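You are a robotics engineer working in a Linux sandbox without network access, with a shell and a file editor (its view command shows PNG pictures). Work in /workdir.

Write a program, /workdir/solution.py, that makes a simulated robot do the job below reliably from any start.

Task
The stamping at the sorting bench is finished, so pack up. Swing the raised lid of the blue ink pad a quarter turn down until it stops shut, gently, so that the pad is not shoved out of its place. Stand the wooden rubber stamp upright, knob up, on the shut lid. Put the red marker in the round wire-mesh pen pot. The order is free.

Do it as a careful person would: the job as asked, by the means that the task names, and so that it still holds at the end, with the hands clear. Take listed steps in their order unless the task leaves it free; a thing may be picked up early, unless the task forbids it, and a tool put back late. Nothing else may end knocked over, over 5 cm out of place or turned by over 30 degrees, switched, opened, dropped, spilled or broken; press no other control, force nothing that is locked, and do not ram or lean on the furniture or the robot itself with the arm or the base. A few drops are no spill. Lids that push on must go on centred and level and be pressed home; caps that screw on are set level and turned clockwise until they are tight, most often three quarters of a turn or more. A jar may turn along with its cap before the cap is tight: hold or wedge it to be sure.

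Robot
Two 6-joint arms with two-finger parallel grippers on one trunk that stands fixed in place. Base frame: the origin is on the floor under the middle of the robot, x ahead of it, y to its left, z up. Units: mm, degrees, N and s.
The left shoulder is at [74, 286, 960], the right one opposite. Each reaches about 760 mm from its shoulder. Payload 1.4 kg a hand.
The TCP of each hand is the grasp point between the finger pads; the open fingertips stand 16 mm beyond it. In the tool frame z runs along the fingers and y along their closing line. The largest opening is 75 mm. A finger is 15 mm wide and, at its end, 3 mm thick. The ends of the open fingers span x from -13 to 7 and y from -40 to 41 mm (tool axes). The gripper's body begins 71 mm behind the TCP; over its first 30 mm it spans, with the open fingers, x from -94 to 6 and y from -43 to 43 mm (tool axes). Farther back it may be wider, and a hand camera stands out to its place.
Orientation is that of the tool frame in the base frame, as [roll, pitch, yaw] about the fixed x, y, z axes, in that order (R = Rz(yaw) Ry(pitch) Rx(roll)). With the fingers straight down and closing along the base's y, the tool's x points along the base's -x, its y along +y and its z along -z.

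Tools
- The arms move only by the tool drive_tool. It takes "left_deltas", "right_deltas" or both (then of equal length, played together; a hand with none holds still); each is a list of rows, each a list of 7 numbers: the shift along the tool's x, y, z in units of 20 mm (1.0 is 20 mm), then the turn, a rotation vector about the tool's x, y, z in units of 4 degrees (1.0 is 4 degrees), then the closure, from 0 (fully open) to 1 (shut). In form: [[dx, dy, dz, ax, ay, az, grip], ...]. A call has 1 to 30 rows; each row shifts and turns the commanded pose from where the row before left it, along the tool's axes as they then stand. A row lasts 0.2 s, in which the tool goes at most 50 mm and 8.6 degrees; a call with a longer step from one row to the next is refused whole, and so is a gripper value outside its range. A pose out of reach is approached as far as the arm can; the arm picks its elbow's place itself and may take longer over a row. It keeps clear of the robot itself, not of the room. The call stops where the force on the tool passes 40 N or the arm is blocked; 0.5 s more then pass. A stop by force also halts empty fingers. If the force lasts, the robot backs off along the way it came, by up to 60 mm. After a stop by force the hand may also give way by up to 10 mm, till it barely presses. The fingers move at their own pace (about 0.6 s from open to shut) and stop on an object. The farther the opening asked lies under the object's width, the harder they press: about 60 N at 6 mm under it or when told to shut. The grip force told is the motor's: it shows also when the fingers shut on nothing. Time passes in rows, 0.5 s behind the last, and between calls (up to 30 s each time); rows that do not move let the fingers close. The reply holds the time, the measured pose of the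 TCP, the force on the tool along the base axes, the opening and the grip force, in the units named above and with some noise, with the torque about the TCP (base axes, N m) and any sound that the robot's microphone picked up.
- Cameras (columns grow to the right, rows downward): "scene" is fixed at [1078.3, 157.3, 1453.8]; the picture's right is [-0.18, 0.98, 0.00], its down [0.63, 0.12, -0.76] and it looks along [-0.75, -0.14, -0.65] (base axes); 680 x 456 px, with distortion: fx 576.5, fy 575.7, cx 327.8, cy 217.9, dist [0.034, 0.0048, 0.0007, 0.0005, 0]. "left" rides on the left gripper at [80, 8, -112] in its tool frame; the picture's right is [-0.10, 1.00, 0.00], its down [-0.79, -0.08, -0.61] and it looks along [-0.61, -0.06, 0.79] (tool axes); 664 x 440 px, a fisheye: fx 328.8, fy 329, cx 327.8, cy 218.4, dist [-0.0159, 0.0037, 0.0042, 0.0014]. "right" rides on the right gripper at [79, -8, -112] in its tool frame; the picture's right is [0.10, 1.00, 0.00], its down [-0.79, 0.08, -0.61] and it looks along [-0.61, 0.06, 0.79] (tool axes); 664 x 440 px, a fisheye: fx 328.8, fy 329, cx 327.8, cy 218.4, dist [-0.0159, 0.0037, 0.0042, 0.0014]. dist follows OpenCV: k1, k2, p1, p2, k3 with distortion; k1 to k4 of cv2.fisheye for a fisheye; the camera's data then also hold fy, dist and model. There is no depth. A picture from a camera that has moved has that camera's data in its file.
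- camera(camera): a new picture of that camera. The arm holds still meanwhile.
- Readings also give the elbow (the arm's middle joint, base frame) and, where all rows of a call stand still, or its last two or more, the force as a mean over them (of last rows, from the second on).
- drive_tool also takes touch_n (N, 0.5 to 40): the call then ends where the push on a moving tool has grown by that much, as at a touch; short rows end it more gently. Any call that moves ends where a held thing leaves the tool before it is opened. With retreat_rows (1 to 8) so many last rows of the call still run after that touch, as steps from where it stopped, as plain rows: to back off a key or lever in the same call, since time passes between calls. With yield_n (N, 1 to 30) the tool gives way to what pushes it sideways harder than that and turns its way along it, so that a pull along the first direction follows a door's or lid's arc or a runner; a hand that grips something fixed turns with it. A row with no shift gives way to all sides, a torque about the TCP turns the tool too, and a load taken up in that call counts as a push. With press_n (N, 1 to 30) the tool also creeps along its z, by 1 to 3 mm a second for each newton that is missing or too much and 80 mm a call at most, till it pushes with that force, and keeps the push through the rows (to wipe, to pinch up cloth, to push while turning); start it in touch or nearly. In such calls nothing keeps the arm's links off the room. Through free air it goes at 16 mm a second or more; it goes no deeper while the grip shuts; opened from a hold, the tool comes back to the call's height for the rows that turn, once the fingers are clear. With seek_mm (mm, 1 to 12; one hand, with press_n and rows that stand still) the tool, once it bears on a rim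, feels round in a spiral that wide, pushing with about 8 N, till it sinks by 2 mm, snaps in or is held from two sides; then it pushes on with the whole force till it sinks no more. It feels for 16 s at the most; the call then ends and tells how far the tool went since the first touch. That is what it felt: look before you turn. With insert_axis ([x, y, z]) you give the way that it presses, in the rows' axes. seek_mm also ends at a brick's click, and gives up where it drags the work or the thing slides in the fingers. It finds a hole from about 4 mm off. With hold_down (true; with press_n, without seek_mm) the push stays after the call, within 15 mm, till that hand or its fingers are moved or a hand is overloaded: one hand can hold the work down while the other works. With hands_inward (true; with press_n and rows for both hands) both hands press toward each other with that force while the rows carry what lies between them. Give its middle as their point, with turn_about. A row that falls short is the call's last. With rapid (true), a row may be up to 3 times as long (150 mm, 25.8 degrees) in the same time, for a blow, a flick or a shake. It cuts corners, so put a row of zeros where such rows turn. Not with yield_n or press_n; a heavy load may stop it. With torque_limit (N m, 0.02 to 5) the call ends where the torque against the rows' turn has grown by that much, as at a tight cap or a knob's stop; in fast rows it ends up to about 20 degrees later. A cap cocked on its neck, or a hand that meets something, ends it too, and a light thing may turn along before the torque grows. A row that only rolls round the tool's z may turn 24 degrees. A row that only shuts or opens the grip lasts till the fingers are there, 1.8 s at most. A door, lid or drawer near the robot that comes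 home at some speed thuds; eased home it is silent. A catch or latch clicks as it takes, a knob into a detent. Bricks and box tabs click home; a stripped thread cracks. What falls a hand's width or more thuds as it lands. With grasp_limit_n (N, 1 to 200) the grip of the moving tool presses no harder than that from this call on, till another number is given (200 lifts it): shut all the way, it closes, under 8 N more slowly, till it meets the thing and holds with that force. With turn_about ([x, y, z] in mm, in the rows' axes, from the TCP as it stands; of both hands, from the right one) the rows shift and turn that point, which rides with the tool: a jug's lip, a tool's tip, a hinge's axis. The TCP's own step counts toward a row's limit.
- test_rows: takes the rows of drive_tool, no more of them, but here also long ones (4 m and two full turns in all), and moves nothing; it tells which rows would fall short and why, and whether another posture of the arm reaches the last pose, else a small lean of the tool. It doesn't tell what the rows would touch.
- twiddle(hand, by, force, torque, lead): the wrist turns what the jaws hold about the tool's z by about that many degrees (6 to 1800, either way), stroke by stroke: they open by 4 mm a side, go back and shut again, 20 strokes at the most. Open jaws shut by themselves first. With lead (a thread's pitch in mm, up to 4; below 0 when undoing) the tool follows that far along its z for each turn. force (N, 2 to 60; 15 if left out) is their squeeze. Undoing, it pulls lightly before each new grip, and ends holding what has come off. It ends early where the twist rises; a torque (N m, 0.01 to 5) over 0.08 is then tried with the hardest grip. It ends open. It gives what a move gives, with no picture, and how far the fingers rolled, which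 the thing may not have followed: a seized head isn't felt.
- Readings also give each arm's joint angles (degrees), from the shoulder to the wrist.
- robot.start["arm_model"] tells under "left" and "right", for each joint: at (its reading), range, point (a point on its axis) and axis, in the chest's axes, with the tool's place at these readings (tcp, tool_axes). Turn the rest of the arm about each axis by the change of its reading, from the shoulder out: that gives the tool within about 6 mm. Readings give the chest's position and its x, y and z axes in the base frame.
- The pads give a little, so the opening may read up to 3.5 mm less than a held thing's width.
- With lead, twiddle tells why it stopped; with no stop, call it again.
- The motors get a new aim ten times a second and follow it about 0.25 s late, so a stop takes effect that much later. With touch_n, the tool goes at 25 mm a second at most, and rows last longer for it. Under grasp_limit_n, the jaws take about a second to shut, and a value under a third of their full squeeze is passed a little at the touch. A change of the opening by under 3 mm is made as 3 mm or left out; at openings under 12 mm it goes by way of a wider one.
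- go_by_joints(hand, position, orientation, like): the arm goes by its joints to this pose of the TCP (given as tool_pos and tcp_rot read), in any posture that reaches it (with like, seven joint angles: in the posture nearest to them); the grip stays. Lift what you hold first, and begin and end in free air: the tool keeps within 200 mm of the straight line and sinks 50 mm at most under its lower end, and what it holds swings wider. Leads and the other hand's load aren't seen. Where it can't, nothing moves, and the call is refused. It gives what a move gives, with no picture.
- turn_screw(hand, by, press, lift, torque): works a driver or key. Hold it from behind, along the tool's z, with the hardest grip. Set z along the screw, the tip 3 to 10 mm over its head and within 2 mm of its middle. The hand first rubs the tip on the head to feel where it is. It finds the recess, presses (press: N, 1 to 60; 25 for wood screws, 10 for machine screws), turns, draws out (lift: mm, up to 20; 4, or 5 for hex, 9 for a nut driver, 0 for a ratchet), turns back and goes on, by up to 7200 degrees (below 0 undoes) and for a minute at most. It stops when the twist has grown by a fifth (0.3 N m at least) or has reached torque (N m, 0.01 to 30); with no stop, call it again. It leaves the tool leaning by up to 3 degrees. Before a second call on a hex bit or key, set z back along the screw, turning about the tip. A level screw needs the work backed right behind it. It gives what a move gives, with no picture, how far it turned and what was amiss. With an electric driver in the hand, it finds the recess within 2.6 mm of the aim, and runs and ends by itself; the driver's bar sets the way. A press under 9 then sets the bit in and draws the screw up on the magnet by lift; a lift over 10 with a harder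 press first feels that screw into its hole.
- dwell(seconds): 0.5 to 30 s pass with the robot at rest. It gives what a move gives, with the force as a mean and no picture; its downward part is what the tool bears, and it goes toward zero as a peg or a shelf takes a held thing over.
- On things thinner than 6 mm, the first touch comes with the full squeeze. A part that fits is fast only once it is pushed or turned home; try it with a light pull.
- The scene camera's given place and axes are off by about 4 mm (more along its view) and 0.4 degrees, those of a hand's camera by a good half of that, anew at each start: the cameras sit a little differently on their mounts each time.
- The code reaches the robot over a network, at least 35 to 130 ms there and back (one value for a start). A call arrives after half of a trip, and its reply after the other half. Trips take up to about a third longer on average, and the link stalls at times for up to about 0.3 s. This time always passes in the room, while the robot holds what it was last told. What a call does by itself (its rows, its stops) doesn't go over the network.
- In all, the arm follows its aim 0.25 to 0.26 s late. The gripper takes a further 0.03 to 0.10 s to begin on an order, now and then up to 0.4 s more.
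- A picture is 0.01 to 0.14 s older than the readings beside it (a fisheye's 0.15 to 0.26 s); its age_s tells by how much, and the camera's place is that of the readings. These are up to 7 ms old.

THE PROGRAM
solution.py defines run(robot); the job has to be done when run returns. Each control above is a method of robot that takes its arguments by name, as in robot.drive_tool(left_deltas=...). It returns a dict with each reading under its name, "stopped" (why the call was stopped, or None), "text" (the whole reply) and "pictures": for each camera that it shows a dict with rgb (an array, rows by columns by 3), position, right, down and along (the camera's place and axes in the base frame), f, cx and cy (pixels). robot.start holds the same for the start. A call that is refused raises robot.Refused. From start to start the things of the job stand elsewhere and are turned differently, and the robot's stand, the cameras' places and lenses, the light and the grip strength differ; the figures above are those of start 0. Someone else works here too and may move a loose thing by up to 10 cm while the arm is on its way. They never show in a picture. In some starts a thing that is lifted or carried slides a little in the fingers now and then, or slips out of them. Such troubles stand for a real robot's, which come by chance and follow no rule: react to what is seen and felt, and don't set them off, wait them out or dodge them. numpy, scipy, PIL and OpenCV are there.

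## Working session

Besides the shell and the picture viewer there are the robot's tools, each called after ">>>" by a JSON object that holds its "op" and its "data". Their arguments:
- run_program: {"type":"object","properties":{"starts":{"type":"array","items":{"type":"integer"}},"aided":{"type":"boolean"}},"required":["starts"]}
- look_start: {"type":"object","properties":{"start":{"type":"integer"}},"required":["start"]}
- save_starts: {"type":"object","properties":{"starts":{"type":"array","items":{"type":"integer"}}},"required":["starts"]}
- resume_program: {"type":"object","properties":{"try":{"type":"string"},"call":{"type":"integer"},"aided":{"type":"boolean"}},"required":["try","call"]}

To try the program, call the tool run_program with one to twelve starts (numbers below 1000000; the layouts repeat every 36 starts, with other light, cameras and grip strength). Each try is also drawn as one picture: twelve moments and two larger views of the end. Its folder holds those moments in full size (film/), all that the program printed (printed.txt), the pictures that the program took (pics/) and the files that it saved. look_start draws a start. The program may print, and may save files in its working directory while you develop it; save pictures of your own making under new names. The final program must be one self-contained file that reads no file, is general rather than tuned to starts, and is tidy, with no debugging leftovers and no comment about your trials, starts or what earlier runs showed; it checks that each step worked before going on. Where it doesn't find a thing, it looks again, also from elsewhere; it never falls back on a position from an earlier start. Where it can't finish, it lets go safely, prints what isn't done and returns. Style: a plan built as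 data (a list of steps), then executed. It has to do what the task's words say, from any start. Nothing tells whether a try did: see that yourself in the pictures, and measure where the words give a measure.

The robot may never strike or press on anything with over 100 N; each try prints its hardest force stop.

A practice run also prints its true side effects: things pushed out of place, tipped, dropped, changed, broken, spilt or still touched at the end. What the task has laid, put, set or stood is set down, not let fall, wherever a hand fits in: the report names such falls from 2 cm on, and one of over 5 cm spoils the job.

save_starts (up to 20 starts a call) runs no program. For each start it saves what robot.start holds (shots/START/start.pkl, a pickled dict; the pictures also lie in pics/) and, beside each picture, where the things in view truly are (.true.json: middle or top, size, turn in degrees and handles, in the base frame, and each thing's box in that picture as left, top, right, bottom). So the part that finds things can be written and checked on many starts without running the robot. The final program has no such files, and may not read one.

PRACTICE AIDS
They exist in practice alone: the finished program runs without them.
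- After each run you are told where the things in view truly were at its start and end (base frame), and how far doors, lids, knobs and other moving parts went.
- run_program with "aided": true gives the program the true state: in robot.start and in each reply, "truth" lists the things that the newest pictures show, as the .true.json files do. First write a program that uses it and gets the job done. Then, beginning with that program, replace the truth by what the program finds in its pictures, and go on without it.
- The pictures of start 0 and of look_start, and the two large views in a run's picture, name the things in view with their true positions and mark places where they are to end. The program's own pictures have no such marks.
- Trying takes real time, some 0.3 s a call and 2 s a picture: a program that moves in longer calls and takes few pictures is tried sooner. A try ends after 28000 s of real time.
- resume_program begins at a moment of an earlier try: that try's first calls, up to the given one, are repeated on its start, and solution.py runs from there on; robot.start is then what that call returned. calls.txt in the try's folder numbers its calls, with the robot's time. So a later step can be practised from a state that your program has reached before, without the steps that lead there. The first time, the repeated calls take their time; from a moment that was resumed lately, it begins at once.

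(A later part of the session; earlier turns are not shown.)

```bash
cd /workdir; cat src/c_view.py
```

```text
# ---------------------------------------------------------------- finding things in a picture

class Sighting(namedtuple("Sighting", "shape pose score tilt sag", defaults=(1.0, np.eye(3), 0.0))):
    """Where a thing was seen and how well, and how much the hand that saw it was tilted and too low."""

    @property
    def place(self):
        return self.pose.outer(self.shape.key_spot)

    def offset(self, other):
        """How far apart two sightings are; a turn counts as far as it moves the thing's ends."""
        yaw, period = turn_vector(self.pose.axes @ other.pose.axes.T)[2], 360 if self.shape.yaws[-1] > 180 else 180
        turned = abs((yaw + period / 2) % period - period / 2) * (len(self.shape.yaws) > 1)
        return np.linalg.norm(self.place - other.place) + np.radians(turned) * self.shape.span

    def matches(self, other, within=25):
        return self.shape is other.shape and self.offset(other) < within

    def turned_like(self, other):
        """A thing that looks the same after a half turn is taken to face the way it did before."""
        flip = self.shape.yaws[-1] < 180 and self.pose.axes[:, 0] @ other.pose.axes[:, 0] < 0
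        return self._replace(pose=self.pose @ Pose(np.zeros(3), turn(Z, 180 * flip)))

    def overlaps(self, other):
        middles = other.pose.inner(self.pose.outer(self.shape.balls[:, :3]))
        return other.shape.solids[0].distance(middles).min() <= 0


def camera_pose(picture):
    axes = np.column_stack([picture["right"], picture["down"], picture["along"]])
    return Pose(picture["position"], Rotation.from_matrix(axes).as_matrix())


def colour_maps(rgb):
    r, g, b = cv2.split(cv2.GaussianBlur(rgb, (0, 0), 0.8))
    warm, light = (r - b) / (r + b + 10), (r + g + b) / 3
    redness = (r - g) / (r + g + 10)
    cloth = abs(warm + 0.42) <= max(0.2, np.percentile(abs(warm + 0.42), 2))
    blueness, glow = warm / np.median(warm[cloth]), np.log2((light + 1) / np.median(light[cloth] + 1))
    tin = ramp(-warm, -0.1, 0.0)
    return [ramp(warm, 0.05, 0.15) * ramp(redness, -0.03, 0.01) * ramp(redness, 0.36, 0.26) * ramp(g - b, 0, 6) * ramp(r, 45, 75),
            ramp(redness, 0.08, 0.2) * ramp(warm, 0.03, 0.14) * ramp((g - b) / (r + 10), 0.2, 0.1),
            ramp(light, 60, 110) * ramp(abs(warm), 0.25, 0.15),
            ramp(abs(warm), 0.26, 0.14) * ramp(light, 150, 115) * ramp(redness, 0.2, 0.1),
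            tin,
            tin * (0.3 + 0.7 * ramp(blueness, 0.75, 0.55) * ramp(glow + 1.5 * blueness, 1.5, 1.2)),
            tin * (0.3 + 0.7 * ramp(blueness, 0.03, 0.15) * ramp(glow + 0.8 * blueness, 0.85, 1.1)),
            np.full_like(light, 0.65),
            ramp(-warm, 0.04, 0.14)]


def edge_maps(rgb, cloth):
    """For each direction, how much each pixel lies on a straight edge, measured against the cloth's own mottle."""
    smooth = cv2.GaussianBlur(np.sqrt(rgb + 10), (0, 0), 0.7)
    gx, gy = cv2.Scharr(smooth, -1, 1, 0), cv2.Scharr(smooth, -1, 0, 1)
    mottle = np.vstack([gx[cloth], gy[cloth]]) if cloth.sum() > 2000 else gx.reshape(-1, 3)
    size = np.linalg.norm(mottle, axis=1)
    mottle = mottle[size <= np.percentile(size, 85)]
    spread = mottle.T @ mottle / len(mottle)
    whiten = np.linalg.inv(np.linalg.cholesky(spread + (0.03 * np.trace(spread) + 1e-6) * np.eye(3))).astype(np.float32)
    gx, gy = gx @ whiten.T, gy @ whiten.T
    v, u = np.mgrid[-6:7, -6:7]
    maps = []
    for angle in np.arange(EDGE_BINS) * np.pi / EDGE_BINS:
        c, s = float(np.cos(angle)), float(np.sin(angle))
        line = np.exp(-(u * c + v * s) ** 2 / 18 - (v * c - u * s) ** 2 / 0.4).astype(np.float32)
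        line /= line.sum()
        across = np.square(cv2.filter2D(gy * c - gx * s, -1, line)) @ np.ones(3, np.float32)
        along = cv2.filter2D(np.square(gx * c + gy * s) @ np.ones(3, np.float32), -1, line)
        maps.append(across / (cv2.dilate(across, np.ones((3, 3))) + 2 * along + 6))
    return maps


class Lens:
    """A camera at a pose, and the parts of its picture in which it can't see the bench."""

    def __init__(self, picture, camera):
        self.picture, self.camera = picture, camera
        self.blind = np.ones(picture["rgb"].shape[:2], bool)
        self.blind[2:-2, 2:-2] = False
        if picture["model"] == "fisheye":
            v, u = np.indices(self.blind.shape)
            self.blind |= np.hypot(u - picture["cx"], v - picture["cy"]) > 1.04 * picture["f"]

    def project(self, points):
        p = self.picture
        x, y, z = np.moveaxis(self.camera.inner(points).astype(np.float32), -1, 0)
        k = [float(value) for value in p["dist"]]
        if p["model"] == "fisheye":
            radius = np.sqrt(x * x + y * y) + 1e-6
            angle = np.arctan2(radius, z)
            s = angle * angle
            scale = angle * (1 + s * (k[0] + s * (k[1] + s * (k[2] + s * k[3])))) / radius
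            x, y = x * scale, y * scale
        else:
            z = np.maximum(z, 1)
            x, y = np.clip(x / z, -2, 2), np.clip(y / z, -2, 2)
            s = x * x + y * y
            scale = 1 + s * (k[0] + s * (k[1] + s * k[4]))
            x, y = (x * scale + 2 * k[2] * x * y + k[3] * (s + 2 * x * x),
                    y * scale + 2 * k[3] * x * y + k[2] * (s + 2 * y * y))
        return p["cx"] + p["f"] * x, p["cy"] + p["fy"] * y

    def pixels(self, points):
        u, v = self.project(points)
        height, width = self.blind.shape
        return np.clip(v + 0.5, 0, height - 1).astype(int), np.clip(u + 0.5, 0, width - 1).astype(int)

    def pixels_per_mm(self, point):
        return self.picture["f"] / np.linalg.norm(point - self.camera.at)

    def sees(self, points):
        return ~self.blind[self.pixels(points)]

    def hull_mask(self, points):
        corners = cv2.convexHull(np.column_stack(self.project(points)).astype(np.int32))
        return cv2.fillConvexPoly(np.zeros(self.blind.shape, np.uint8), corners, 1) > 0

    def hide_hulls(self, hulls):
        for points in hulls:
            self.blind |= self.hull_mask(points)

    def hide_balls(self, balls):
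        mask = np.zeros(self.blind.shape, np.uint8)
        for ball, u, v in zip(balls, *self.project(balls[:, :3])):
            if self.camera.inner(ball[:3])[2] > ball[3]:
                cv2.circle(mask, (int(u), int(v)), int(ball[3] * self.pixels_per_mm(ball[:3])), 1, -1)
        self.blind |= mask > 0


class View(Lens):
    """A picture with the evidence for edges and colours in it."""
    UNSEEN, NO_EVIDENCE = np.array([0.2] * EDGE_BINS + [0.8] * len(COLOURS)), 0.2 * 0.8 ** 2

    def __init__(self, picture):
        super().__init__(picture, camera_pose(picture))
        self.tcp, self.likeliest = None, np.zeros(6)
        rgb = np.asarray(picture["rgb"], np.float32)
        colours = colour_maps(rgb)
        self.maps = np.stack(edge_maps(rgb, colours[-1] > 0.9) + colours)

    def mount(self, arm):
        """Put the camera where the hand is believed to be. Fits will lean back a little toward the plain reading."""
        self.camera, self.tcp = arm.pose @ arm.camera, arm.pose.at
        self.likeliest = 0.35 * np.array([0, 0, 0, *turn_vector(arm.tilt)[:2], -arm.sag])

    def evidence(self, reach):
        """The maps with each edge spread over so many pixels to either side, and neutral where the camera is blind."""
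        maps, reach = self.maps.copy(), round(reach)
        maps[:, self.blind] = self.UNSEEN[:, None]
        for edges in maps[:EDGE_BINS * (reach > 0)]:
            disc = cv2.getStructuringElement(cv2.MORPH_ELLIPSE, (2 * reach + 1,) * 2)
            edges[:] = cv2.GaussianBlur(cv2.dilate(edges, disc), (0, 0), reach / 2)
        return maps

    def share_seen(self, shape, pose):
        return self.sees(pose.outer(shape.template(pose.inner(self.camera.at), 6).points)).mean()

    def area(self, colour, outline):
        """About how many square millimetres of a colour show within an outline."""
        return self.maps[colour][self.hull_mask(outline) & ~self.blind].sum() / self.pixels_per_mm(outline.mean(0)) ** 2

    def scorer(self, shape, pose, step, maps):
        """A function that rates poses near this one: the mean edge evidence, scaled down where colours are amiss."""
        template = shape.template(pose.inner(self.camera.at), step)
        u0, v0 = self.project(pose.outer(template.points))
        u1, v1 = self.project(pose.outer(template.points + template.tangents))
        bins = np.rint(np.arctan2(v1 - v0, u1 - u0) * EDGE_BINS / np.pi).astype(int) % EDGE_BINS
        weights = np.hypot(u1 - u0, v1 - v0)
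        points, layers = np.vstack([template.points, template.spots]), np.concatenate([bins, template.colours])

        def rate(poses):
            values = maps[(layers, *self.pixels(poses.outer(points)))]
            return values[:, :len(bins)] @ weights / weights.sum() * values[:, len(bins):].mean(1) ** 2

        return rate

    def candidates(self, shape, middle, radius, count):
        """The best few distinct (x, y, yaw) on a coarse grid, for the thing at rest."""
        line = np.arange(-radius, radius + 1, 5.0)
        spots = np.stack(np.meshgrid(middle[0] + line, middle[1] + line, [BENCH_Z]), -1).reshape(-1, 3)
        key = self.pixels(spots + shape.rest.outer(shape.key_spot))
        coloured = cv2.dilate(self.maps[shape.key_colour] * ~self.blind, np.ones((5, 5)))[key] > 0.5
        distances = np.hypot(*(spots - middle)[:, :2].T)
        spots = spots[(coloured | (distances < 20)) & (distances <= radius) & within_reach(spots)]
        if not len(spots):
            return []
        scale = self.pixels_per_mm(np.median(spots, axis=0))
        maps = self.evidence(3 * scale)
        tiles = np.floor(spots[:, :2] * scale / (0.25 * self.picture["f"])) @ [1, 1000]
        scores = np.zeros((len(spots), len(shape.yaws)))
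        for tile, (i, yaw) in product(np.unique(tiles), enumerate(shape.yaws)):
            poses = Pose(spots[tiles == tile], turn(Z, yaw)) @ shape.rest
            scores[tiles == tile, i] = self.scorer(shape, Pose(poses.at.mean(0), poses.axes[0]), 12, maps)(poses)
        best = []
        while len(best) < count and scores.max() > 0.05:
            i, j = np.unravel_index(scores.argmax(), scores.shape)
            best.append((*spots[i, :2], shape.yaws[j]))
            alike = np.cos(np.radians(shape.yaws - shape.yaws[j])) > 0.9
            scores[np.ix_(np.linalg.norm(spots - spots[i], axis=1) < 11, alike)] = 0
        return best

    def fit(self, shape, poses_of, spread, doubt, reaches, likeliest=0.0):
        """Climb to the best parameters by the cross-entropy method; doubt is each one's prior deviation.
        The score is 0 for no evidence at all, and 1 for a fair match of the part that is in sight."""
        random = np.random.default_rng(0)
        mean, root = np.zeros(len(spread)), np.diag(spread)
        for maps in reaches:
            rate = self.scorer(shape, poses_of(mean[None])[0], 3.5, maps)
            for _ in range(6):
                tries = mean + random.normal(size=(90, len(mean))) @ root
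                unlikely = 0.006 * np.square((tries - likeliest) / doubt).sum(1)
                elite = tries[np.argsort(rate(poses_of(tries)) - unlikely)[-14:]]
                root = np.linalg.cholesky(0.5 * root.T @ root + 0.5 * (elite - mean).T @ (elite - mean) / len(elite)).T
                mean = elite.mean(0)
        poses = poses_of(mean[None])
        share = max(self.share_seen(shape, poses[0]), 0.65)
        return mean, float(rate(poses)[0] - self.NO_EVIDENCE) / (shape.fair - self.NO_EVIDENCE) / share

    def refine(self, shape, x, y, yaw, reaches):
        """Fit the thing at rest. A hand's camera is not quite where it is read, so its tilt and height are fitted too."""
        eye, pivot = self.camera.at, shape.rest.outer(shape.key_spot)[2] * Z
        tcp, loose = (eye, 0.05) if self.tcp is None else (self.tcp, 1.0)

        def frames(p):
            tilt = Rotation.from_rotvec(p[:, 3:5] @ [X, Y], degrees=True).as_matrix()
            up, sight = tilt[:, :, 2], np.array([x, y, BENCH_Z]) + pivot + p[:, :2] @ [X, Y] - eye
            depth = (up @ (tcp - eye) - (tcp[2] - BENCH_Z - pivot[2] - p[:, 5])) / np.sum(up * sight, axis=1)
            return tilt, Pose(eye + depth[:, None] * sight - tilt @ pivot, tilt @ turn(Z, yaw + p[:, 2])) @ shape.rest

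        best, score = self.fit(shape, lambda p: frames(p)[1], [3, 3, 4, 2 * loose, 2 * loose, 3 * loose],
                               [99, 99, 99, 3 * loose, 3 * loose, 5 * loose], reaches, self.likeliest)
        tilt, pose = (item[0] for item in frames(best[None]))
        return Sighting(shape, Pose(tcp + (pose.at - tcp) @ tilt - best[5] * Z, tilt.T @ pose.axes), score, tilt.T, best[5])

    def find(self, shape, middle, radius, *guesses):
        """Sightings of the thing within a radius of a place, the best first."""
        candidates = [*guesses, *self.candidates(shape, np.array(middle, float), radius, 6 if radius < 200 else 9)]
        if not candidates:
            return []
        scale = self.pixels_per_mm(np.array([*candidates[0][:2], BENCH_Z]))
        reaches = [self.evidence(mm * scale) for mm in (2.5, 1.0, 0)]
        return sorted((self.refine(shape, *candidate, reaches) for candidate in candidates), key=lambda found: -found.score)

    def find_any(self, shapes, middle, radius):
        return sorted((found for shape in shapes for found in self.find(shape, middle, radius)), key=lambda found: -found.score)

    def find_again(self, old, shapes):
        """The best sighting near an earlier one, or None. It takes less to believe that the thing has stayed."""
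        guess = (*old.place[:2], turn_vector(old.pose.axes @ old.shape.rest.axes.T)[2])
        found = [new for shape in shapes for new in self.find(shape, old.place, 130, *[guess] * (shape is old.shape))]
        found = [new.turned_like(old) for new in found if new.score > (0.35 if new.matches(old) else 1)]
        return max(found, key=lambda new: new.score + 0.3 * new.matches(old), default=None)

    def find_held(self, shape, hand, grasped):
        """The pose in the hand of a thing that may have slid or swung between the fingers since it was grasped."""
        reaches = [self.evidence(reach) for reach in (9, 3, 0)]
        for maps in reaches:
            maps[CLOTH] = 1
        doubt = np.array([4, 2, 5, 2, 10, 2])

        def slid(p):
            return Pose(p[:, :3], Rotation.from_rotvec(p[:, 3:], degrees=True).as_matrix()) @ grasped

        unmoved = self.fit(shape, lambda p: hand @ slid(p), np.ones(6), np.full(6, 2), reaches[1:])[1]
        fits = [self.fit(shape, lambda p: hand @ slid(p), doubt * boldness, doubt, reaches) for boldness in (0.5, 1, 2)]
        score, best = max(((score - 0.04 * np.square(p / doubt).sum(), p) for p, score in fits), key=lambda fit: fit[0])
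        return slid(best[None])[0] if score > max(unmoved + 0.25, 0.9) else grasped


def within_reach(points):
    sideways = abs(points[..., 1]) - 300
    return (np.hypot(points[..., 0] - 60, sideways) < 760) & (points[..., 0] > -50)
```

```bash
cd /workdir; cat src/d_arm.py src/e_plan.py
```

```text
# ---------------------------------------------------------------- the arms

OPEN = 75.0
FINGERTIP = np.array([[7, 0, 16], [-8, 0, 16]], float)
# Balls (x, y, z, radius) in the tool frame. A finger's y counts from its inner face; its first few are its tip.
FINGER_BALLS = np.array([[2, 2, 11, 5], [-4, 2, 10, 5], [-3, 3, 0, 9], [-8, 4, -15, 14], [-7, 8, -34, 15], [-28, 6, -36, 13],
                         [-8, 11, -57, 17], [-36, 10, -56, 15], [-60, 9, -58, 14], [-83, 9, -60, 13]], float)
TIP_BALLS = 4
HAND_BALLS = np.array([*product([-18, -44, -70], [-24, 24], [-86], [24]), [-44, 0, -120, 32], [-44, 0, -166, 34],
                       [10, 0, -123, 10], [35, 0, -123, 10], [60, 0, -123, 12], [89, 0, -123, 24]], float)
FINGER_HULL = np.array([[9, -1, 18], [9, 5, 18], [-10, -1, 16], [8, 23, -55], [8, 25, -65], [8, -1, -65], [-60, -1, -65]], float)
PALM_HULL = np.array(list(product([2, -94], [-46, 0, 46], [-69, -101])), float)
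TRUNK = [Box([-70, -430, 803], [168, 430, 872]), Post((0, 0, 0), 75, 810), Post((0, 0, 860), 40, 700),
         Post((60, 300, 860), 48, 130), Post((60, -300, 860), 48, 130)]


class Setback(Exception):
    """A step didn't go as planned; it may be tried again."""


def hand_axes(heading, pitch, roll=0.0):
    """Fingers down, leaning by pitch toward the heading; with no roll they close along a level line."""
    return turn(Z, heading) @ turn(Y, -np.asarray(pitch, float)) @ np.diag([-1.0, 1, -1]) @ turn(Z, roll)


def both_fingers(points, opening):
    mirrored = [points.copy(), points.copy()]
    for copy, side in zip(mirrored, (1, -1)):
        copy[:, 1] = side * (copy[:, 1] + opening / 2)
    return mirrored


def carried(poses, balls):
    middles = poses.outer(balls[:, :3])
    return np.concatenate([middles, np.broadcast_to(balls[:, 3:], (*middles.shape[:-1], 1))], axis=-1)


class Load(namedtuple("Load", "origin grasped pose")):
    """A thing in the hand: where it lay, its pose in the hand when it was grasped, and now."""

    @property
    def shape(self):
        return self.origin.shape

    @property
    def balls(self):
        return carried(self.pose, self.shape.balls)


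class Linkage:
    """An arm's kinematics: a yaw, three parallel pitch joints, then the wrist's yaw and roll."""
    JOINTS = [0, 1, 3, 4, 5, 6]
    SQUARE = np.array([0, 0, 90, 0, 90, 0.0])

    def __init__(self, start, side):
        model = start["arm_model"][side]
        chest = Pose(start["chest position"], np.transpose(start["chest axes"]))
        self.zero, self.range = np.array(model["at"])[self.JOINTS], np.array(model["range"])[self.JOINTS]
        self.points = chest.outer(np.array(model["point"])[self.JOINTS])
        self.axes = np.array(model["axis"])[self.JOINTS] @ chest.axes.T
        self.tool = chest @ Pose(model["tcp"], Rotation.from_matrix(np.transpose(model["tool_axes"])).as_matrix())
        self.tool, self.points, self.axes = self.forward(self.SQUARE)
        self.zero = self.SQUARE
        self.wrist = np.array([*self.points[4, :2], self.points[5, 2]])

    def forward(self, angles):
        """The tool's pose, and each joint's point and axis."""
        moved, points, axes = ORIGIN, [], []
        for point, axis, angle in zip(self.points, self.axes, np.moveaxis(angles - self.zero, -1, 0)):
            rotation = turn(axis, angle)
            moved = moved @ Pose(point - rotation @ point, rotation)
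            points.append(moved.outer(point))
            axes.append(moved.axes @ axis)
        return moved @ self.tool, np.stack(points, -2), np.stack(axes, -2)

    def inverse(self, poses):
        """Joint angles for tool poses, and by how many degrees they stay inside their ranges."""
        moved = poses @ self.tool.inverse()
        x, y, z = np.moveaxis(moved.outer(self.wrist) - self.points[0], -1, 0)
        yaw = np.degrees(np.arctan2(y, x))
        m = turn(Z, -yaw) @ moved.axes
        pitch = np.arctan2(-m[..., 2, 0], m[..., 0, 0])
        swing, roll = np.arcsin(np.clip(m[..., 1, 0], -1, 1)), np.arctan2(-m[..., 1, 2], m[..., 1, 1])
        shoulder, upper, fore, hand = np.diff([*self.points[:4], self.wrist], axis=0) @ [1, 0, 1j]
        span = np.hypot(x, y) + 1j * z - shoulder - hand * np.exp(-1j * pitch)
        cosine = (abs(span) ** 2 + abs(upper) ** 2 - abs(fore) ** 2) / (2 * abs(span) * abs(upper))
        elbow = abs(upper) * span / abs(span) * np.exp(1j * np.arccos(np.clip(cosine, -1, 1)))
        first, second = np.angle(upper / elbow), np.angle(fore / (span - elbow))
        turns = np.degrees(np.stack([np.radians(yaw), first, second - first, pitch - second, swing, roll], -1))
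        angles = self.zero + turns * np.sign(np.sum(self.axes * [Z, Y, Y, Y, Z, X], axis=1))
        slack = np.minimum(angles - self.range[:, 0], self.range[:, 1] - angles).min(-1)
        stretch_left = abs(upper) + abs(fore) - abs(span)
        return angles, np.where(abs(cosine) < 1, np.minimum(slack, 0.7 * (stretch_left - 8)), -90)

    def balls(self, angles, opening):
        """Balls that hold the hand (fingertips first, camera last) and balls that hold the arm behind it."""
        tool, points, axes = self.forward(angles)
        fingers = np.stack(both_fingers(FINGER_BALLS, opening), axis=1).reshape(-1, 4)
        motor = points[..., 4, :] + 25 * axes[..., 4, :] * np.sign(self.axes[4, 2])
        links = [points[..., i, :] * (1 - share) + points[..., i + 1, :] * share for i in (1, 2) for share in (0.2, 0.4, 0.6, 0.8, 1)]
        middles = np.stack([*links, motor], -2)
        return carried(tool, np.vstack([fingers, HAND_BALLS])), np.insert(middles, 3, 42.0, axis=-1)


class Arm:
    """One arm: where it is read to be, where it is told to be, and what it holds."""

    def __init__(self, robot, side):
        self.robot, self.side, self.linkage = robot, side, Linkage(robot.start, side)
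        self.base, self.picture = self.linkage.points[0], robot.start["pictures"][side]
        self.tilt, self.sag, self.opening, self.load = np.eye(3), 0.0, OPEN, None
        self.read(robot.start)
        self.aim = self.reading
        self.camera = self.reading.inverse() @ camera_pose(self.picture)
        outward = 50 * np.sign(self.base[1])
        self.home = Pose([*(self.base + 270 * turn(Z, outward) @ X)[:2], 1020], hand_axes(outward, 15))

    def read(self, reply):
        axes = Rotation.from_euler("xyz", reply[f"{self.side}_tcp_rot"], degrees=True).as_matrix()
        self.reading = Pose(reply[f"{self.side}_tool_pos"], axes)
        self.angles = np.array(reply[f"{self.side}_joint angles"])[Linkage.JOINTS]
        self.width, self.squeeze = reply[f"{self.side}_gripper_width"], reply[f"{self.side}_grasp_force"]

    @property
    def pose(self):
        """The reading, set right by the tilt and sag that the hand's camera has shown."""
        return Pose(self.reading.at - self.sag * Z, self.tilt @ self.reading.axes)

    def as_read(self, poses):
        return Pose(poses.at + self.sag * Z, self.tilt.T @ poses.axes)

    def learn(self, sighting):
        self.tilt, self.sag = sighting.tilt @ self.tilt, self.sag + sighting.sag

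    def balls(self):
        balls = self.linkage.balls(self.angles, self.width)
        return np.vstack([*balls, carried(self.pose, self.load.balls)] if self.load else balls)

    def lens(self, opening, load=None):
        """The hand's camera in the tool frame, blind where the fingers and a load are in its way."""
        lens = Lens(self.picture, self.camera)
        lens.hide_hulls([*both_fingers(FINGER_HULL, opening), PALM_HULL])
        if load:
            lens.hide_balls(load.balls + [0, 0, 0, 2])
        return lens

    def drive(self, aims, openings=None):
        """One row for each aim."""
        openings = np.broadcast_to(self.opening if openings is None else openings, len(aims.at))
        for first in range(0, len(openings), 30):
            batch = range(first, min(first + 30, len(openings)))
            steps = [(aims[i - 1] if i else self.aim).inverse() @ aims[i] for i in batch]
            rows = [[*step.at / 20, *turn_vector(step.axes) / 4, 1 - openings[i] / OPEN] for i, step in zip(batch, steps)]
            reply = self.robot.drive_tool(**{f"{self.side}_deltas": np.array(rows).tolist()})
            self.read(reply)
            self.aim, self.opening = aims[batch[-1]], float(openings[batch[-1]])
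            trouble = reply["stopped"]
            if self.load and self.width < 5:
                trouble, self.load = f"the {self.load.shape.name} slipped out", None
            elif np.linalg.norm(self.reading.at - self.aim.at) > 45 or angle_between(self.reading, self.aim) > 15:
                trouble = trouble or "it lags far behind"
            if trouble:
                self.aim = self.reading
                raise Setback(f"the {self.side} arm stopped short: {trouble}")

    def follow(self, path, speed, opening=None):
        """Take the aim along a fine path, at most speed mm a row, easing in and out."""
        path = Pose.join(self.aim, path)
        steps = path[:-1].inverse() @ path[1:]
        sizes = np.maximum(np.linalg.norm(steps.at, axis=1) / speed, np.linalg.norm(turn_vector(steps.axes), axis=1) / 5)
        clock = np.concatenate([[0], np.cumsum(sizes + 1e-6)])
        count = int(np.ceil(1.3 * clock[-1]))
        time = np.arange(1, count + 1) / count
        marks = np.interp(clock[-1] * (time - 0.3 * np.sin(2 * np.pi * time) / (2 * np.pi)), clock, np.arange(len(clock)))
        before = np.minimum(marks.astype(int), len(sizes) - 1)
        self.drive(Pose.join(*(path[i].toward(path[i + 1], [mark - i]) for i, mark in zip(before, marks))), opening)

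    def aim_for(self, poses):
        """The aims that bring the hand to poses near by, given how it trails its aim now."""
        return Pose(poses.at + self.aim.at - self.pose.at, poses.axes @ self.pose.axes.T @ self.aim.axes)

    def line(self, target, speed=15, opening=None):
        self.follow(self.aim_for(target), speed, opening)

    def settle(self, target, within):
        """Go to a pose near by, and make up for the joints' friction until the reading is there."""
        for _ in range(6):
            self.line(target)
            if np.linalg.norm(self.pose.at - target.at) < within or np.linalg.norm(self.reading.at - self.aim.at) > 27:
                break

    def lower(self, touch, beyond):
        """Go down in short steps to where the hand or its load should touch, and at most so far beyond.
        Where the hand stops following its aim, take the pressure off and tell how much higher than foreseen that is."""
        free = 0.0
        while (height := self.pose.at[2] - touch.at[2]) > -beyond:
            step = np.clip(height / 3, 3, 8)
            aside = np.clip(0.5 * (touch.at - self.pose.at), -step / 2, step / 2) * [1, 1, 0] * (height > 3)
            self.line(self.pose.shifted(aside - step * Z), 8)
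            trail = self.reading.at[2] - self.aim.at[2]
            if height - (self.pose.at[2] - touch.at[2]) > 0.6 * step:
                free = trail
            elif trail > max(free + 6, 14):
                height = self.pose.at[2] - touch.at[2]
                self.line(self.pose.shifted((trail - 3) * Z), 8)
                return height
        return -np.inf

    def grip(self, opening, rows):
        """Move the fingers over so many rows, and give them time to get there."""
        self.drive(Pose.join(*[self.aim] * (rows + 1)), [*np.linspace(self.opening, opening, rows + 1)[1:], opening])

    def pinch_lightly(self, thickness, least, most):
        """The fingers stop a little differently each time, so shut them on a thin wall until the squeeze reads right."""
        opening = thickness - 0.3
        for _ in range(15):
            self.grip(opening, 3)
            squeezes = []
            for _ in range(3):
                self.grip(opening, 0)
                squeezes.append(self.squeeze)
            if least < np.mean(squeezes) < most and self.width < thickness + 0.2:
                return
            opening += 0.08 if np.mean(squeezes) >= most else -0.08
            self.grip(thickness + 9, 1)
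        raise Setback("no light pinch could be had")


# ---------------------------------------------------------------- planning

BENCH, BARRED = "bench", 1000.0
CLUTTER_HEIGHT = 70.0
PUSH_RADIUS, PUSH_START = 52.0, OPEN_PAD.lid_angle + 42
LIFT_RADIUS, LIFT_OPENING = 56.0, 20.0
GOAL, ENTRY = 0, 1


class Things(dict):
    """The last sighting of each thing, by name."""

    def __missing__(self, name):
        raise Setback(f"the {name} was not found")


def grid(*values):
    return [column.ravel() for column in np.meshgrid(*(np.asarray(v, float) for v in values), indexing="ij")]


def separation(poses, other):
    """Millimetres plus degrees."""
    return np.linalg.norm(poses.at - other.at, axis=-1) + angle_between(poses, other)


def heading_of(direction):
    return np.degrees(np.arctan2(direction[1], direction[0]))


def tip_depth(axes):
    """How far the fingertips reach below the TCP."""
    return -(axes[..., 2, :] @ FINGERTIP.T).min(-1)


def tips_at(points, axes):
    """Tool poses with the fingertips' ends over the points, and their lowest corners level with them."""
    return Pose(points - axes @ [0, 0, 16.0] * [1, 1, 0] + tip_depth(axes)[..., None] * Z, axes)


def cheapest(plans, what):
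    """The first item of each plan is its cost."""
    plan = min(plans, key=lambda plan: plan[0], default=[np.inf])
    if plan[0] >= BARRED:
        raise Setback(f"there is no free way to {what}")
    return plan[1:]


class Planner:
    """Rates an arm's poses by how near they come to its joints' ends and to the things around."""

    def __init__(self, arm, things):
        self.arm, self.things = arm, things
        corners = [thing.place + (thing.shape.span + 40) * turn(Z, range(0, 360, 45)) @ X for thing in things.values()]
        self.work_area = ConvexHull(np.vstack([*corners, X + 450 * Y, X - 450 * Y, 250 * X])[:, :2]).equations

    def clearance(self, balls, but=()):
        points = balls[..., :3]
        gaps = [solid.distance(points) for solid in TRUNK]
        if BENCH not in but:
            gaps.append(points[..., 2] - BENCH_Z)
        for name, thing in self.things.items():
            if name not in but:
                gaps += [solid.distance(thing.pose.inner(points)) for solid in thing.shape.solids]
        return (np.min(gaps, axis=0) - balls[..., 3]).min(-1)

    def trespass(self, balls):
        """How deep balls dip into the clutter that may stand beyond the things of the job."""
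        outside = (balls[..., :2] @ self.work_area[:, :2].T + self.work_area[:, 2]).max(-1)
        return np.maximum(np.minimum(outside, BENCH_Z + CLUTTER_HEIGHT - balls[..., 2]) + balls[..., 3], 0).max(-1)

    def strain(self, poses, opening, touching=(), load=None):
        """A cost for each pose, BARRED or more where it won't do. Only fingertips and load may near what is named."""
        angles, slack = self.arm.linkage.inverse(self.arm.as_read(poses))
        cost, able = np.full(slack.shape, np.inf), slack > -1
        if not able.any():
            return cost
        hand, links = self.arm.linkage.balls(angles[able], opening)
        held = (load.shape.name,) if load else ()
        gaps = [self.clearance(hand[:, :2 * TIP_BALLS], (*touching, *held)), self.clearance(hand[:, 2 * TIP_BALLS:], held),
                self.clearance(links[:, 4:], held),
                np.linalg.norm(links[..., :3] - hand[:, -1:, :3], axis=-1).min(-1) - links[0, 0, 3] - hand[0, -1, 3]]
        if load:
            gaps.append(self.clearance(carried(poses[able], load.balls), (*touching, *held)))
        gaps, slack = np.array(gaps), slack[able]
        cost[able] = np.square(np.maximum(28 - gaps, 0) / 12).sum(0) + np.square(np.maximum(16 - slack, 0) / 7)
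        cost[able] += np.square(self.trespass(hand) / 15) + BARRED * ((gaps.min(0) < 1) | (slack < 1.5))
        return cost

    def route(self, end, opening):
        """A fine path to a pose: straight or by the joints, as low as is safe."""
        start, linkage, shares = self.arm.pose, self.arm.linkage, np.linspace(0, 1, 25)
        options = []
        for lift, by_joints in product((0, 25, 50, 80, 120, 170), (False, True)):
            level = min(start.at[2], end.at[2]) + lift
            a, b = (pose.shifted(max(level - pose.at[2], 0) * Z) for pose in (start, end))
            ends = linkage.inverse(Pose.join(a, b))[0]
            across = linkage.forward(ends[0] + np.outer(shares, ends[1] - ends[0]))[0] if by_joints else a.toward(b, shares)
            path = Pose.join(start.toward(a, shares[:-1:4]), across, b.toward(end, shares[4::4]))
            costs = self.strain(path, opening, (), self.arm.load)
            gone, left = (separation(path, pose) for pose in (start, end))
            excess = costs - np.maximum(min(costs[0], 2 * BARRED) * (gone < 90), min(costs[-1], 2 * BARRED) * (left < 12))
            if abs(np.diff(linkage.inverse(path)[0], axis=0)).max() < 25:
                options.append((2 * excess.max() + lift / 30 + 0.4 * by_joints, path))
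        return cheapest(options, f"move the {self.arm.side} hand")[0]

    def vantage(self, near, thing):
        """The cost and the pose, close to the one given and with its axes, from which the hand sees a thing best."""
        x, y, z = grid(np.arange(-140, 141, 20), np.arange(-140, 141, 20), np.arange(0, 121, 20))
        opening = self.arm.width if self.arm.load else OPEN
        poses, lens = near.shifted(np.column_stack([x, y, z])), self.arm.lens(opening, self.arm.load)
        lens.blind = cv2.dilate(lens.blind.astype(np.uint8), np.ones((31, 31))) > 0
        outline = thing.shape.template(thing.pose.inner((near @ lens.camera).at), 12).points
        points = poses.inverse().outer(thing.pose.outer(outline))
        sight = lens.camera.inner(points.mean(1))
        cost = 8 * (1 - lens.sees(points).mean(1)) + (np.hypot(x, y) + z) / 100 + 3 * (1 - unit(sight)[:, 2])
        cost += np.maximum(185 - np.linalg.norm(sight, axis=1), 0) / 25 + np.linalg.norm(poses.at - self.arm.pose.at, axis=1) / 500
        best = np.argsort(cost)[:400]
        cost = cost[best] + self.strain(poses[best], opening, (), self.arm.load)
        return cost.min(), poses[best[cost.argmin()]]

    def push(self):
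        """The cost and the tool's axes of the best way to swing the lid shut."""
        pad = self.things[Pad.name]
        swing, pitch, roll = grid(range(-60, 61, 20), range(0, 51, 10), range(-90, 91, 30))
        axes = hand_axes(heading_of(pad.place - self.arm.base) + swing, pitch, roll)
        path = push_path(pad.pose, axes, np.linspace(PUSH_START, 0, 6))
        lying = Planner(self.arm, {**self.things, Pad.name: pad._replace(shape=SHUT_PAD)})
        cost = lying.strain(path, 0, (Pad.name, BENCH)).max(1) + self.strain(path[:, 0], 0, (Pad.name,))
        cost += self.strain(path[:, 0].shifted(50 * Z), 0)
        flanks = np.array([[7, 0, -36], [-34, 0, -36], [0, 12, -36], [0, -12, -36]]) @ np.swapaxes(axes, 1, 2)
        overhang = np.max(flanks @ -pad.pose.axes[:, 1] / np.maximum(flanks[..., 2], 1), axis=1)
        cost += 1.5 * np.square(np.maximum(overhang, 0)) + np.square(pitch / 45) + np.square(swing / 120) + np.square(roll / 120)
        return cost.min(), axes[cost.argmin()]

    def lift(self):
        """The cost and the number of the best way to raise a flat lid."""
        pad = self.things[Pad.name]
        paths, cost = lift_paths(pad.pose, np.linspace(0, 1, 5))
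        lying = Planner(self.arm, {**self.things, Pad.name: pad._replace(shape=SHUT_PAD)})
        cost = cost + lying.strain(paths, LIFT_OPENING, (Pad.name, BENCH)).max(1)
        cost += lying.strain(paths[:, 0].shifted(50 * Z), LIFT_OPENING) / 2
        cost += lying.strain(paths[:, -1].shifted(pad.pose.axes @ [0, -20, 20]), LIFT_OPENING) / 2
        return cost.min(), cost.argmin()

    def set_down(self, errand, load):
        """The cost and the number of the best of an errand's goals for a load."""
        goals, entries, cost = errand.goals(self.things)
        hands = goals @ load.pose.inverse()
        cost = cost + self.strain(entries @ load.pose.inverse(), errand.free, (errand.target,), load)
        able = cost < BARRED
        if able.any():
            cost[able] += self.strain(hands[able], errand.free, (errand.target, BENCH), load)
            cost[able] += self.strain(hands[able].backed(45), errand.free, (errand.name,)) / 2
            cost[able] += angle_between(goals[able], load.origin.pose) / 120
        return cost.min(), cost.argmin()

    def carry(self, errand):
        """The cost of the best way to run an errand, and the number of its grasp."""
        thing = self.things[errand.name]
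        grasps, cost = errand.grasps(thing.pose)
        cost = cost + self.strain(grasps, errand.wide, (errand.name, BENCH))
        cost += self.strain(grasps.shifted(45 * Z), errand.wide, (errand.name,))
        best = np.inf, 0
        for i in np.argsort(cost)[:120]:
            if cost[i] >= min(best[0] - 1, BARRED):
                break
            held = grasps[i].inverse() @ thing.pose
            best = min(best, (cost[i] + self.set_down(errand, Load(thing, held, held))[0], i))
        return best


def push_path(pad, axes, angles):
    """Tool poses that take the shut fingertips round the hinge, for each choice of axes and each angle over the pad."""
    angles = np.radians(angles)[:, None]
    tips = pad.outer([0, Pad.HALF_WIDTH, Pad.TOP] + PUSH_RADIUS * (np.sin(angles) * Z - np.cos(angles) * Y))
    return tips_at(tips, axes[..., None, :, :])


def lift_paths(pad, shares):
    """The choices for raising a flat lid, a shallow tray, by a side wall: tool poses at so many shares of the way, and costs.
    First the lid pivots between the fingertips, then the hand turns with it. The fingers must stay clear of its far wall."""
    side, heading, first, last = (column[:, None] for column in grid((-1, 1), (-90, 90), range(-40, 1, 10), range(15, 61, 5)))
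    end = np.maximum(79, np.where(heading < 0, 104, 129) - last)
    raised = (180 - end) * np.asarray(shares)
    lids = pad @ Pose([0, Pad.HALF_WIDTH, Pad.HINGE_Z], turn(X, raised))
    axes = turn(X, np.maximum(first - raised, last + end - 180)) @ hand_axes(heading, 0)
    wall = side[..., None] * (Pad.HALF_LENGTH - 2) * X + [0, LIFT_RADIUS, -4]
    cost = np.square((end - 79) / 3) + np.square((first + 25) / 20) + np.square((180 - end - last + first) / 40)
    return lids @ tips_at(wall, axes), (cost + BARRED * (end > 90))[:, 0]


# The choices for taking a thing: tool poses and a cost for each.

def stamp_grasps(stamp):
    """Round the knob, a little deep; no deeper than the bench lets the fingertips go."""
    heading, pitch = grid(range(0, 360, 15), range(-30, 61, 10))
    axes, knob = hand_axes(heading, pitch), stamp.outer(Stamp.KNOB)
    at = knob + 4 * axes[:, :, 2] + 7 * axes[:, :, 0]
    at[:, 2] = np.maximum(at[:, 2], BENCH_Z + 1 + tip_depth(axes))
    return Pose(at, axes), np.square(pitch / 45) + (pitch < 0) + 20 * np.square(axes[:, :, 1] @ stamp.axes[:, 2])


def marker_grasps(marker):
    """Across the barrel near either end, with the fingertips on the bench."""
    along, pitch, flip = grid([24, 34, 44, 78, 112], np.arange(-40, 41, 5), [0, 180])
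    axes = hand_axes(heading_of(marker.axes[:, 2]) + flip, pitch)
    at = marker.outer(np.outer(along, Z)) - 11 * axes[:, :, 2]
    at[:, 2] = BENCH_Z + tip_depth(axes)
    return Pose(at, axes), np.square(pitch / 45) + np.minimum(abs(along - 34) / 30, 1)


# The choices for setting it down: its poses there, those from which it is lowered, and a cost for each.

def on_lid(things):
    """The stamp upright in the middle of the lid, best with its block along the pad."""
    yaw = np.arange(0, 360, 15.0)
    goals = things[Pad.name].pose @ Pose(Pad.TOP * Z, turn(Z, yaw))
    return goals, goals.shifted(25 * Z), 3 * np.square(np.sin(np.radians(yaw)))


def in_pot(things):
    """The marker on the pot's floor, either end down and near upright; it enters by the middle of the rim."""
    lean, bearing, spin, flip = grid([0, 9, 18], range(0, 360, 45), range(0, 360, 15), [0, 1])
    lean, bearing, spin, flip = (column[(lean > 0) | (bearing == 0)] for column in (lean, bearing, spin, flip))
    pot, axes = things[Pot.name].pose.at, turn(Z, bearing) @ turn(Y, lean) @ turn(Z, spin)
    ends = Pose(np.outer(flip, Z) * Marker.LENGTH, turn(X, 180 * flip))
    feet = pot + 4 * Z - axes[:, :, 2] * [1, 1, 0] * Pot.HEIGHT / 2
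    return Pose(feet, axes) @ ends, Pose(pot + (Pot.HEIGHT + 24) * Z, axes) @ ends, np.square(lean / 14)


def on_bench(things, origin, near):
    """A thing as it lay but shifted and turned, on the bench between the other things, best near a given place."""
    places = [origin.place] + [thing.place for name, thing in things.items() if name != origin.shape.name]
    spots = np.array([origin.place] + [(a + b + c) / 3 for a, b, c in combinations_with_replacement(places, 3)]) * [1, 1, 0]
    spot, yaw = grid(range(len(spots)), range(0, 360, 45))
    spots = spots[spot.astype(int)]
    goals = Pose(spots, turn(Z, yaw)) @ origin.pose.shifted(-origin.place * [1, 1, 0])
    return goals, goals.shifted(35 * Z), np.hypot(*(spots - near)[:, :2].T) / 50


# How a thing is taken and where it goes: the openings to take it and to let it go, its width in the grip,
# and the ways it may lie once it has been handled.
Errand = namedtuple("Errand", "name grasps target goals wide free width forms")
MARKER_TO_POT = Errand(Marker.name, marker_grasps, Pot.name, in_pot, 44.0, 36.0, (8.0, 19.0), [MARKER])
STAMP_TO_LID = Errand(Stamp.name, stamp_grasps, Pad.name, on_lid, 66.0, 56.0, (24.0, 37.0), [STAMP, STAMP_ON_SIDE, STAMP_ON_END])
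ERRANDS = {errand.name: errand for errand in (MARKER_TO_POT, STAMP_TO_LID)}
```

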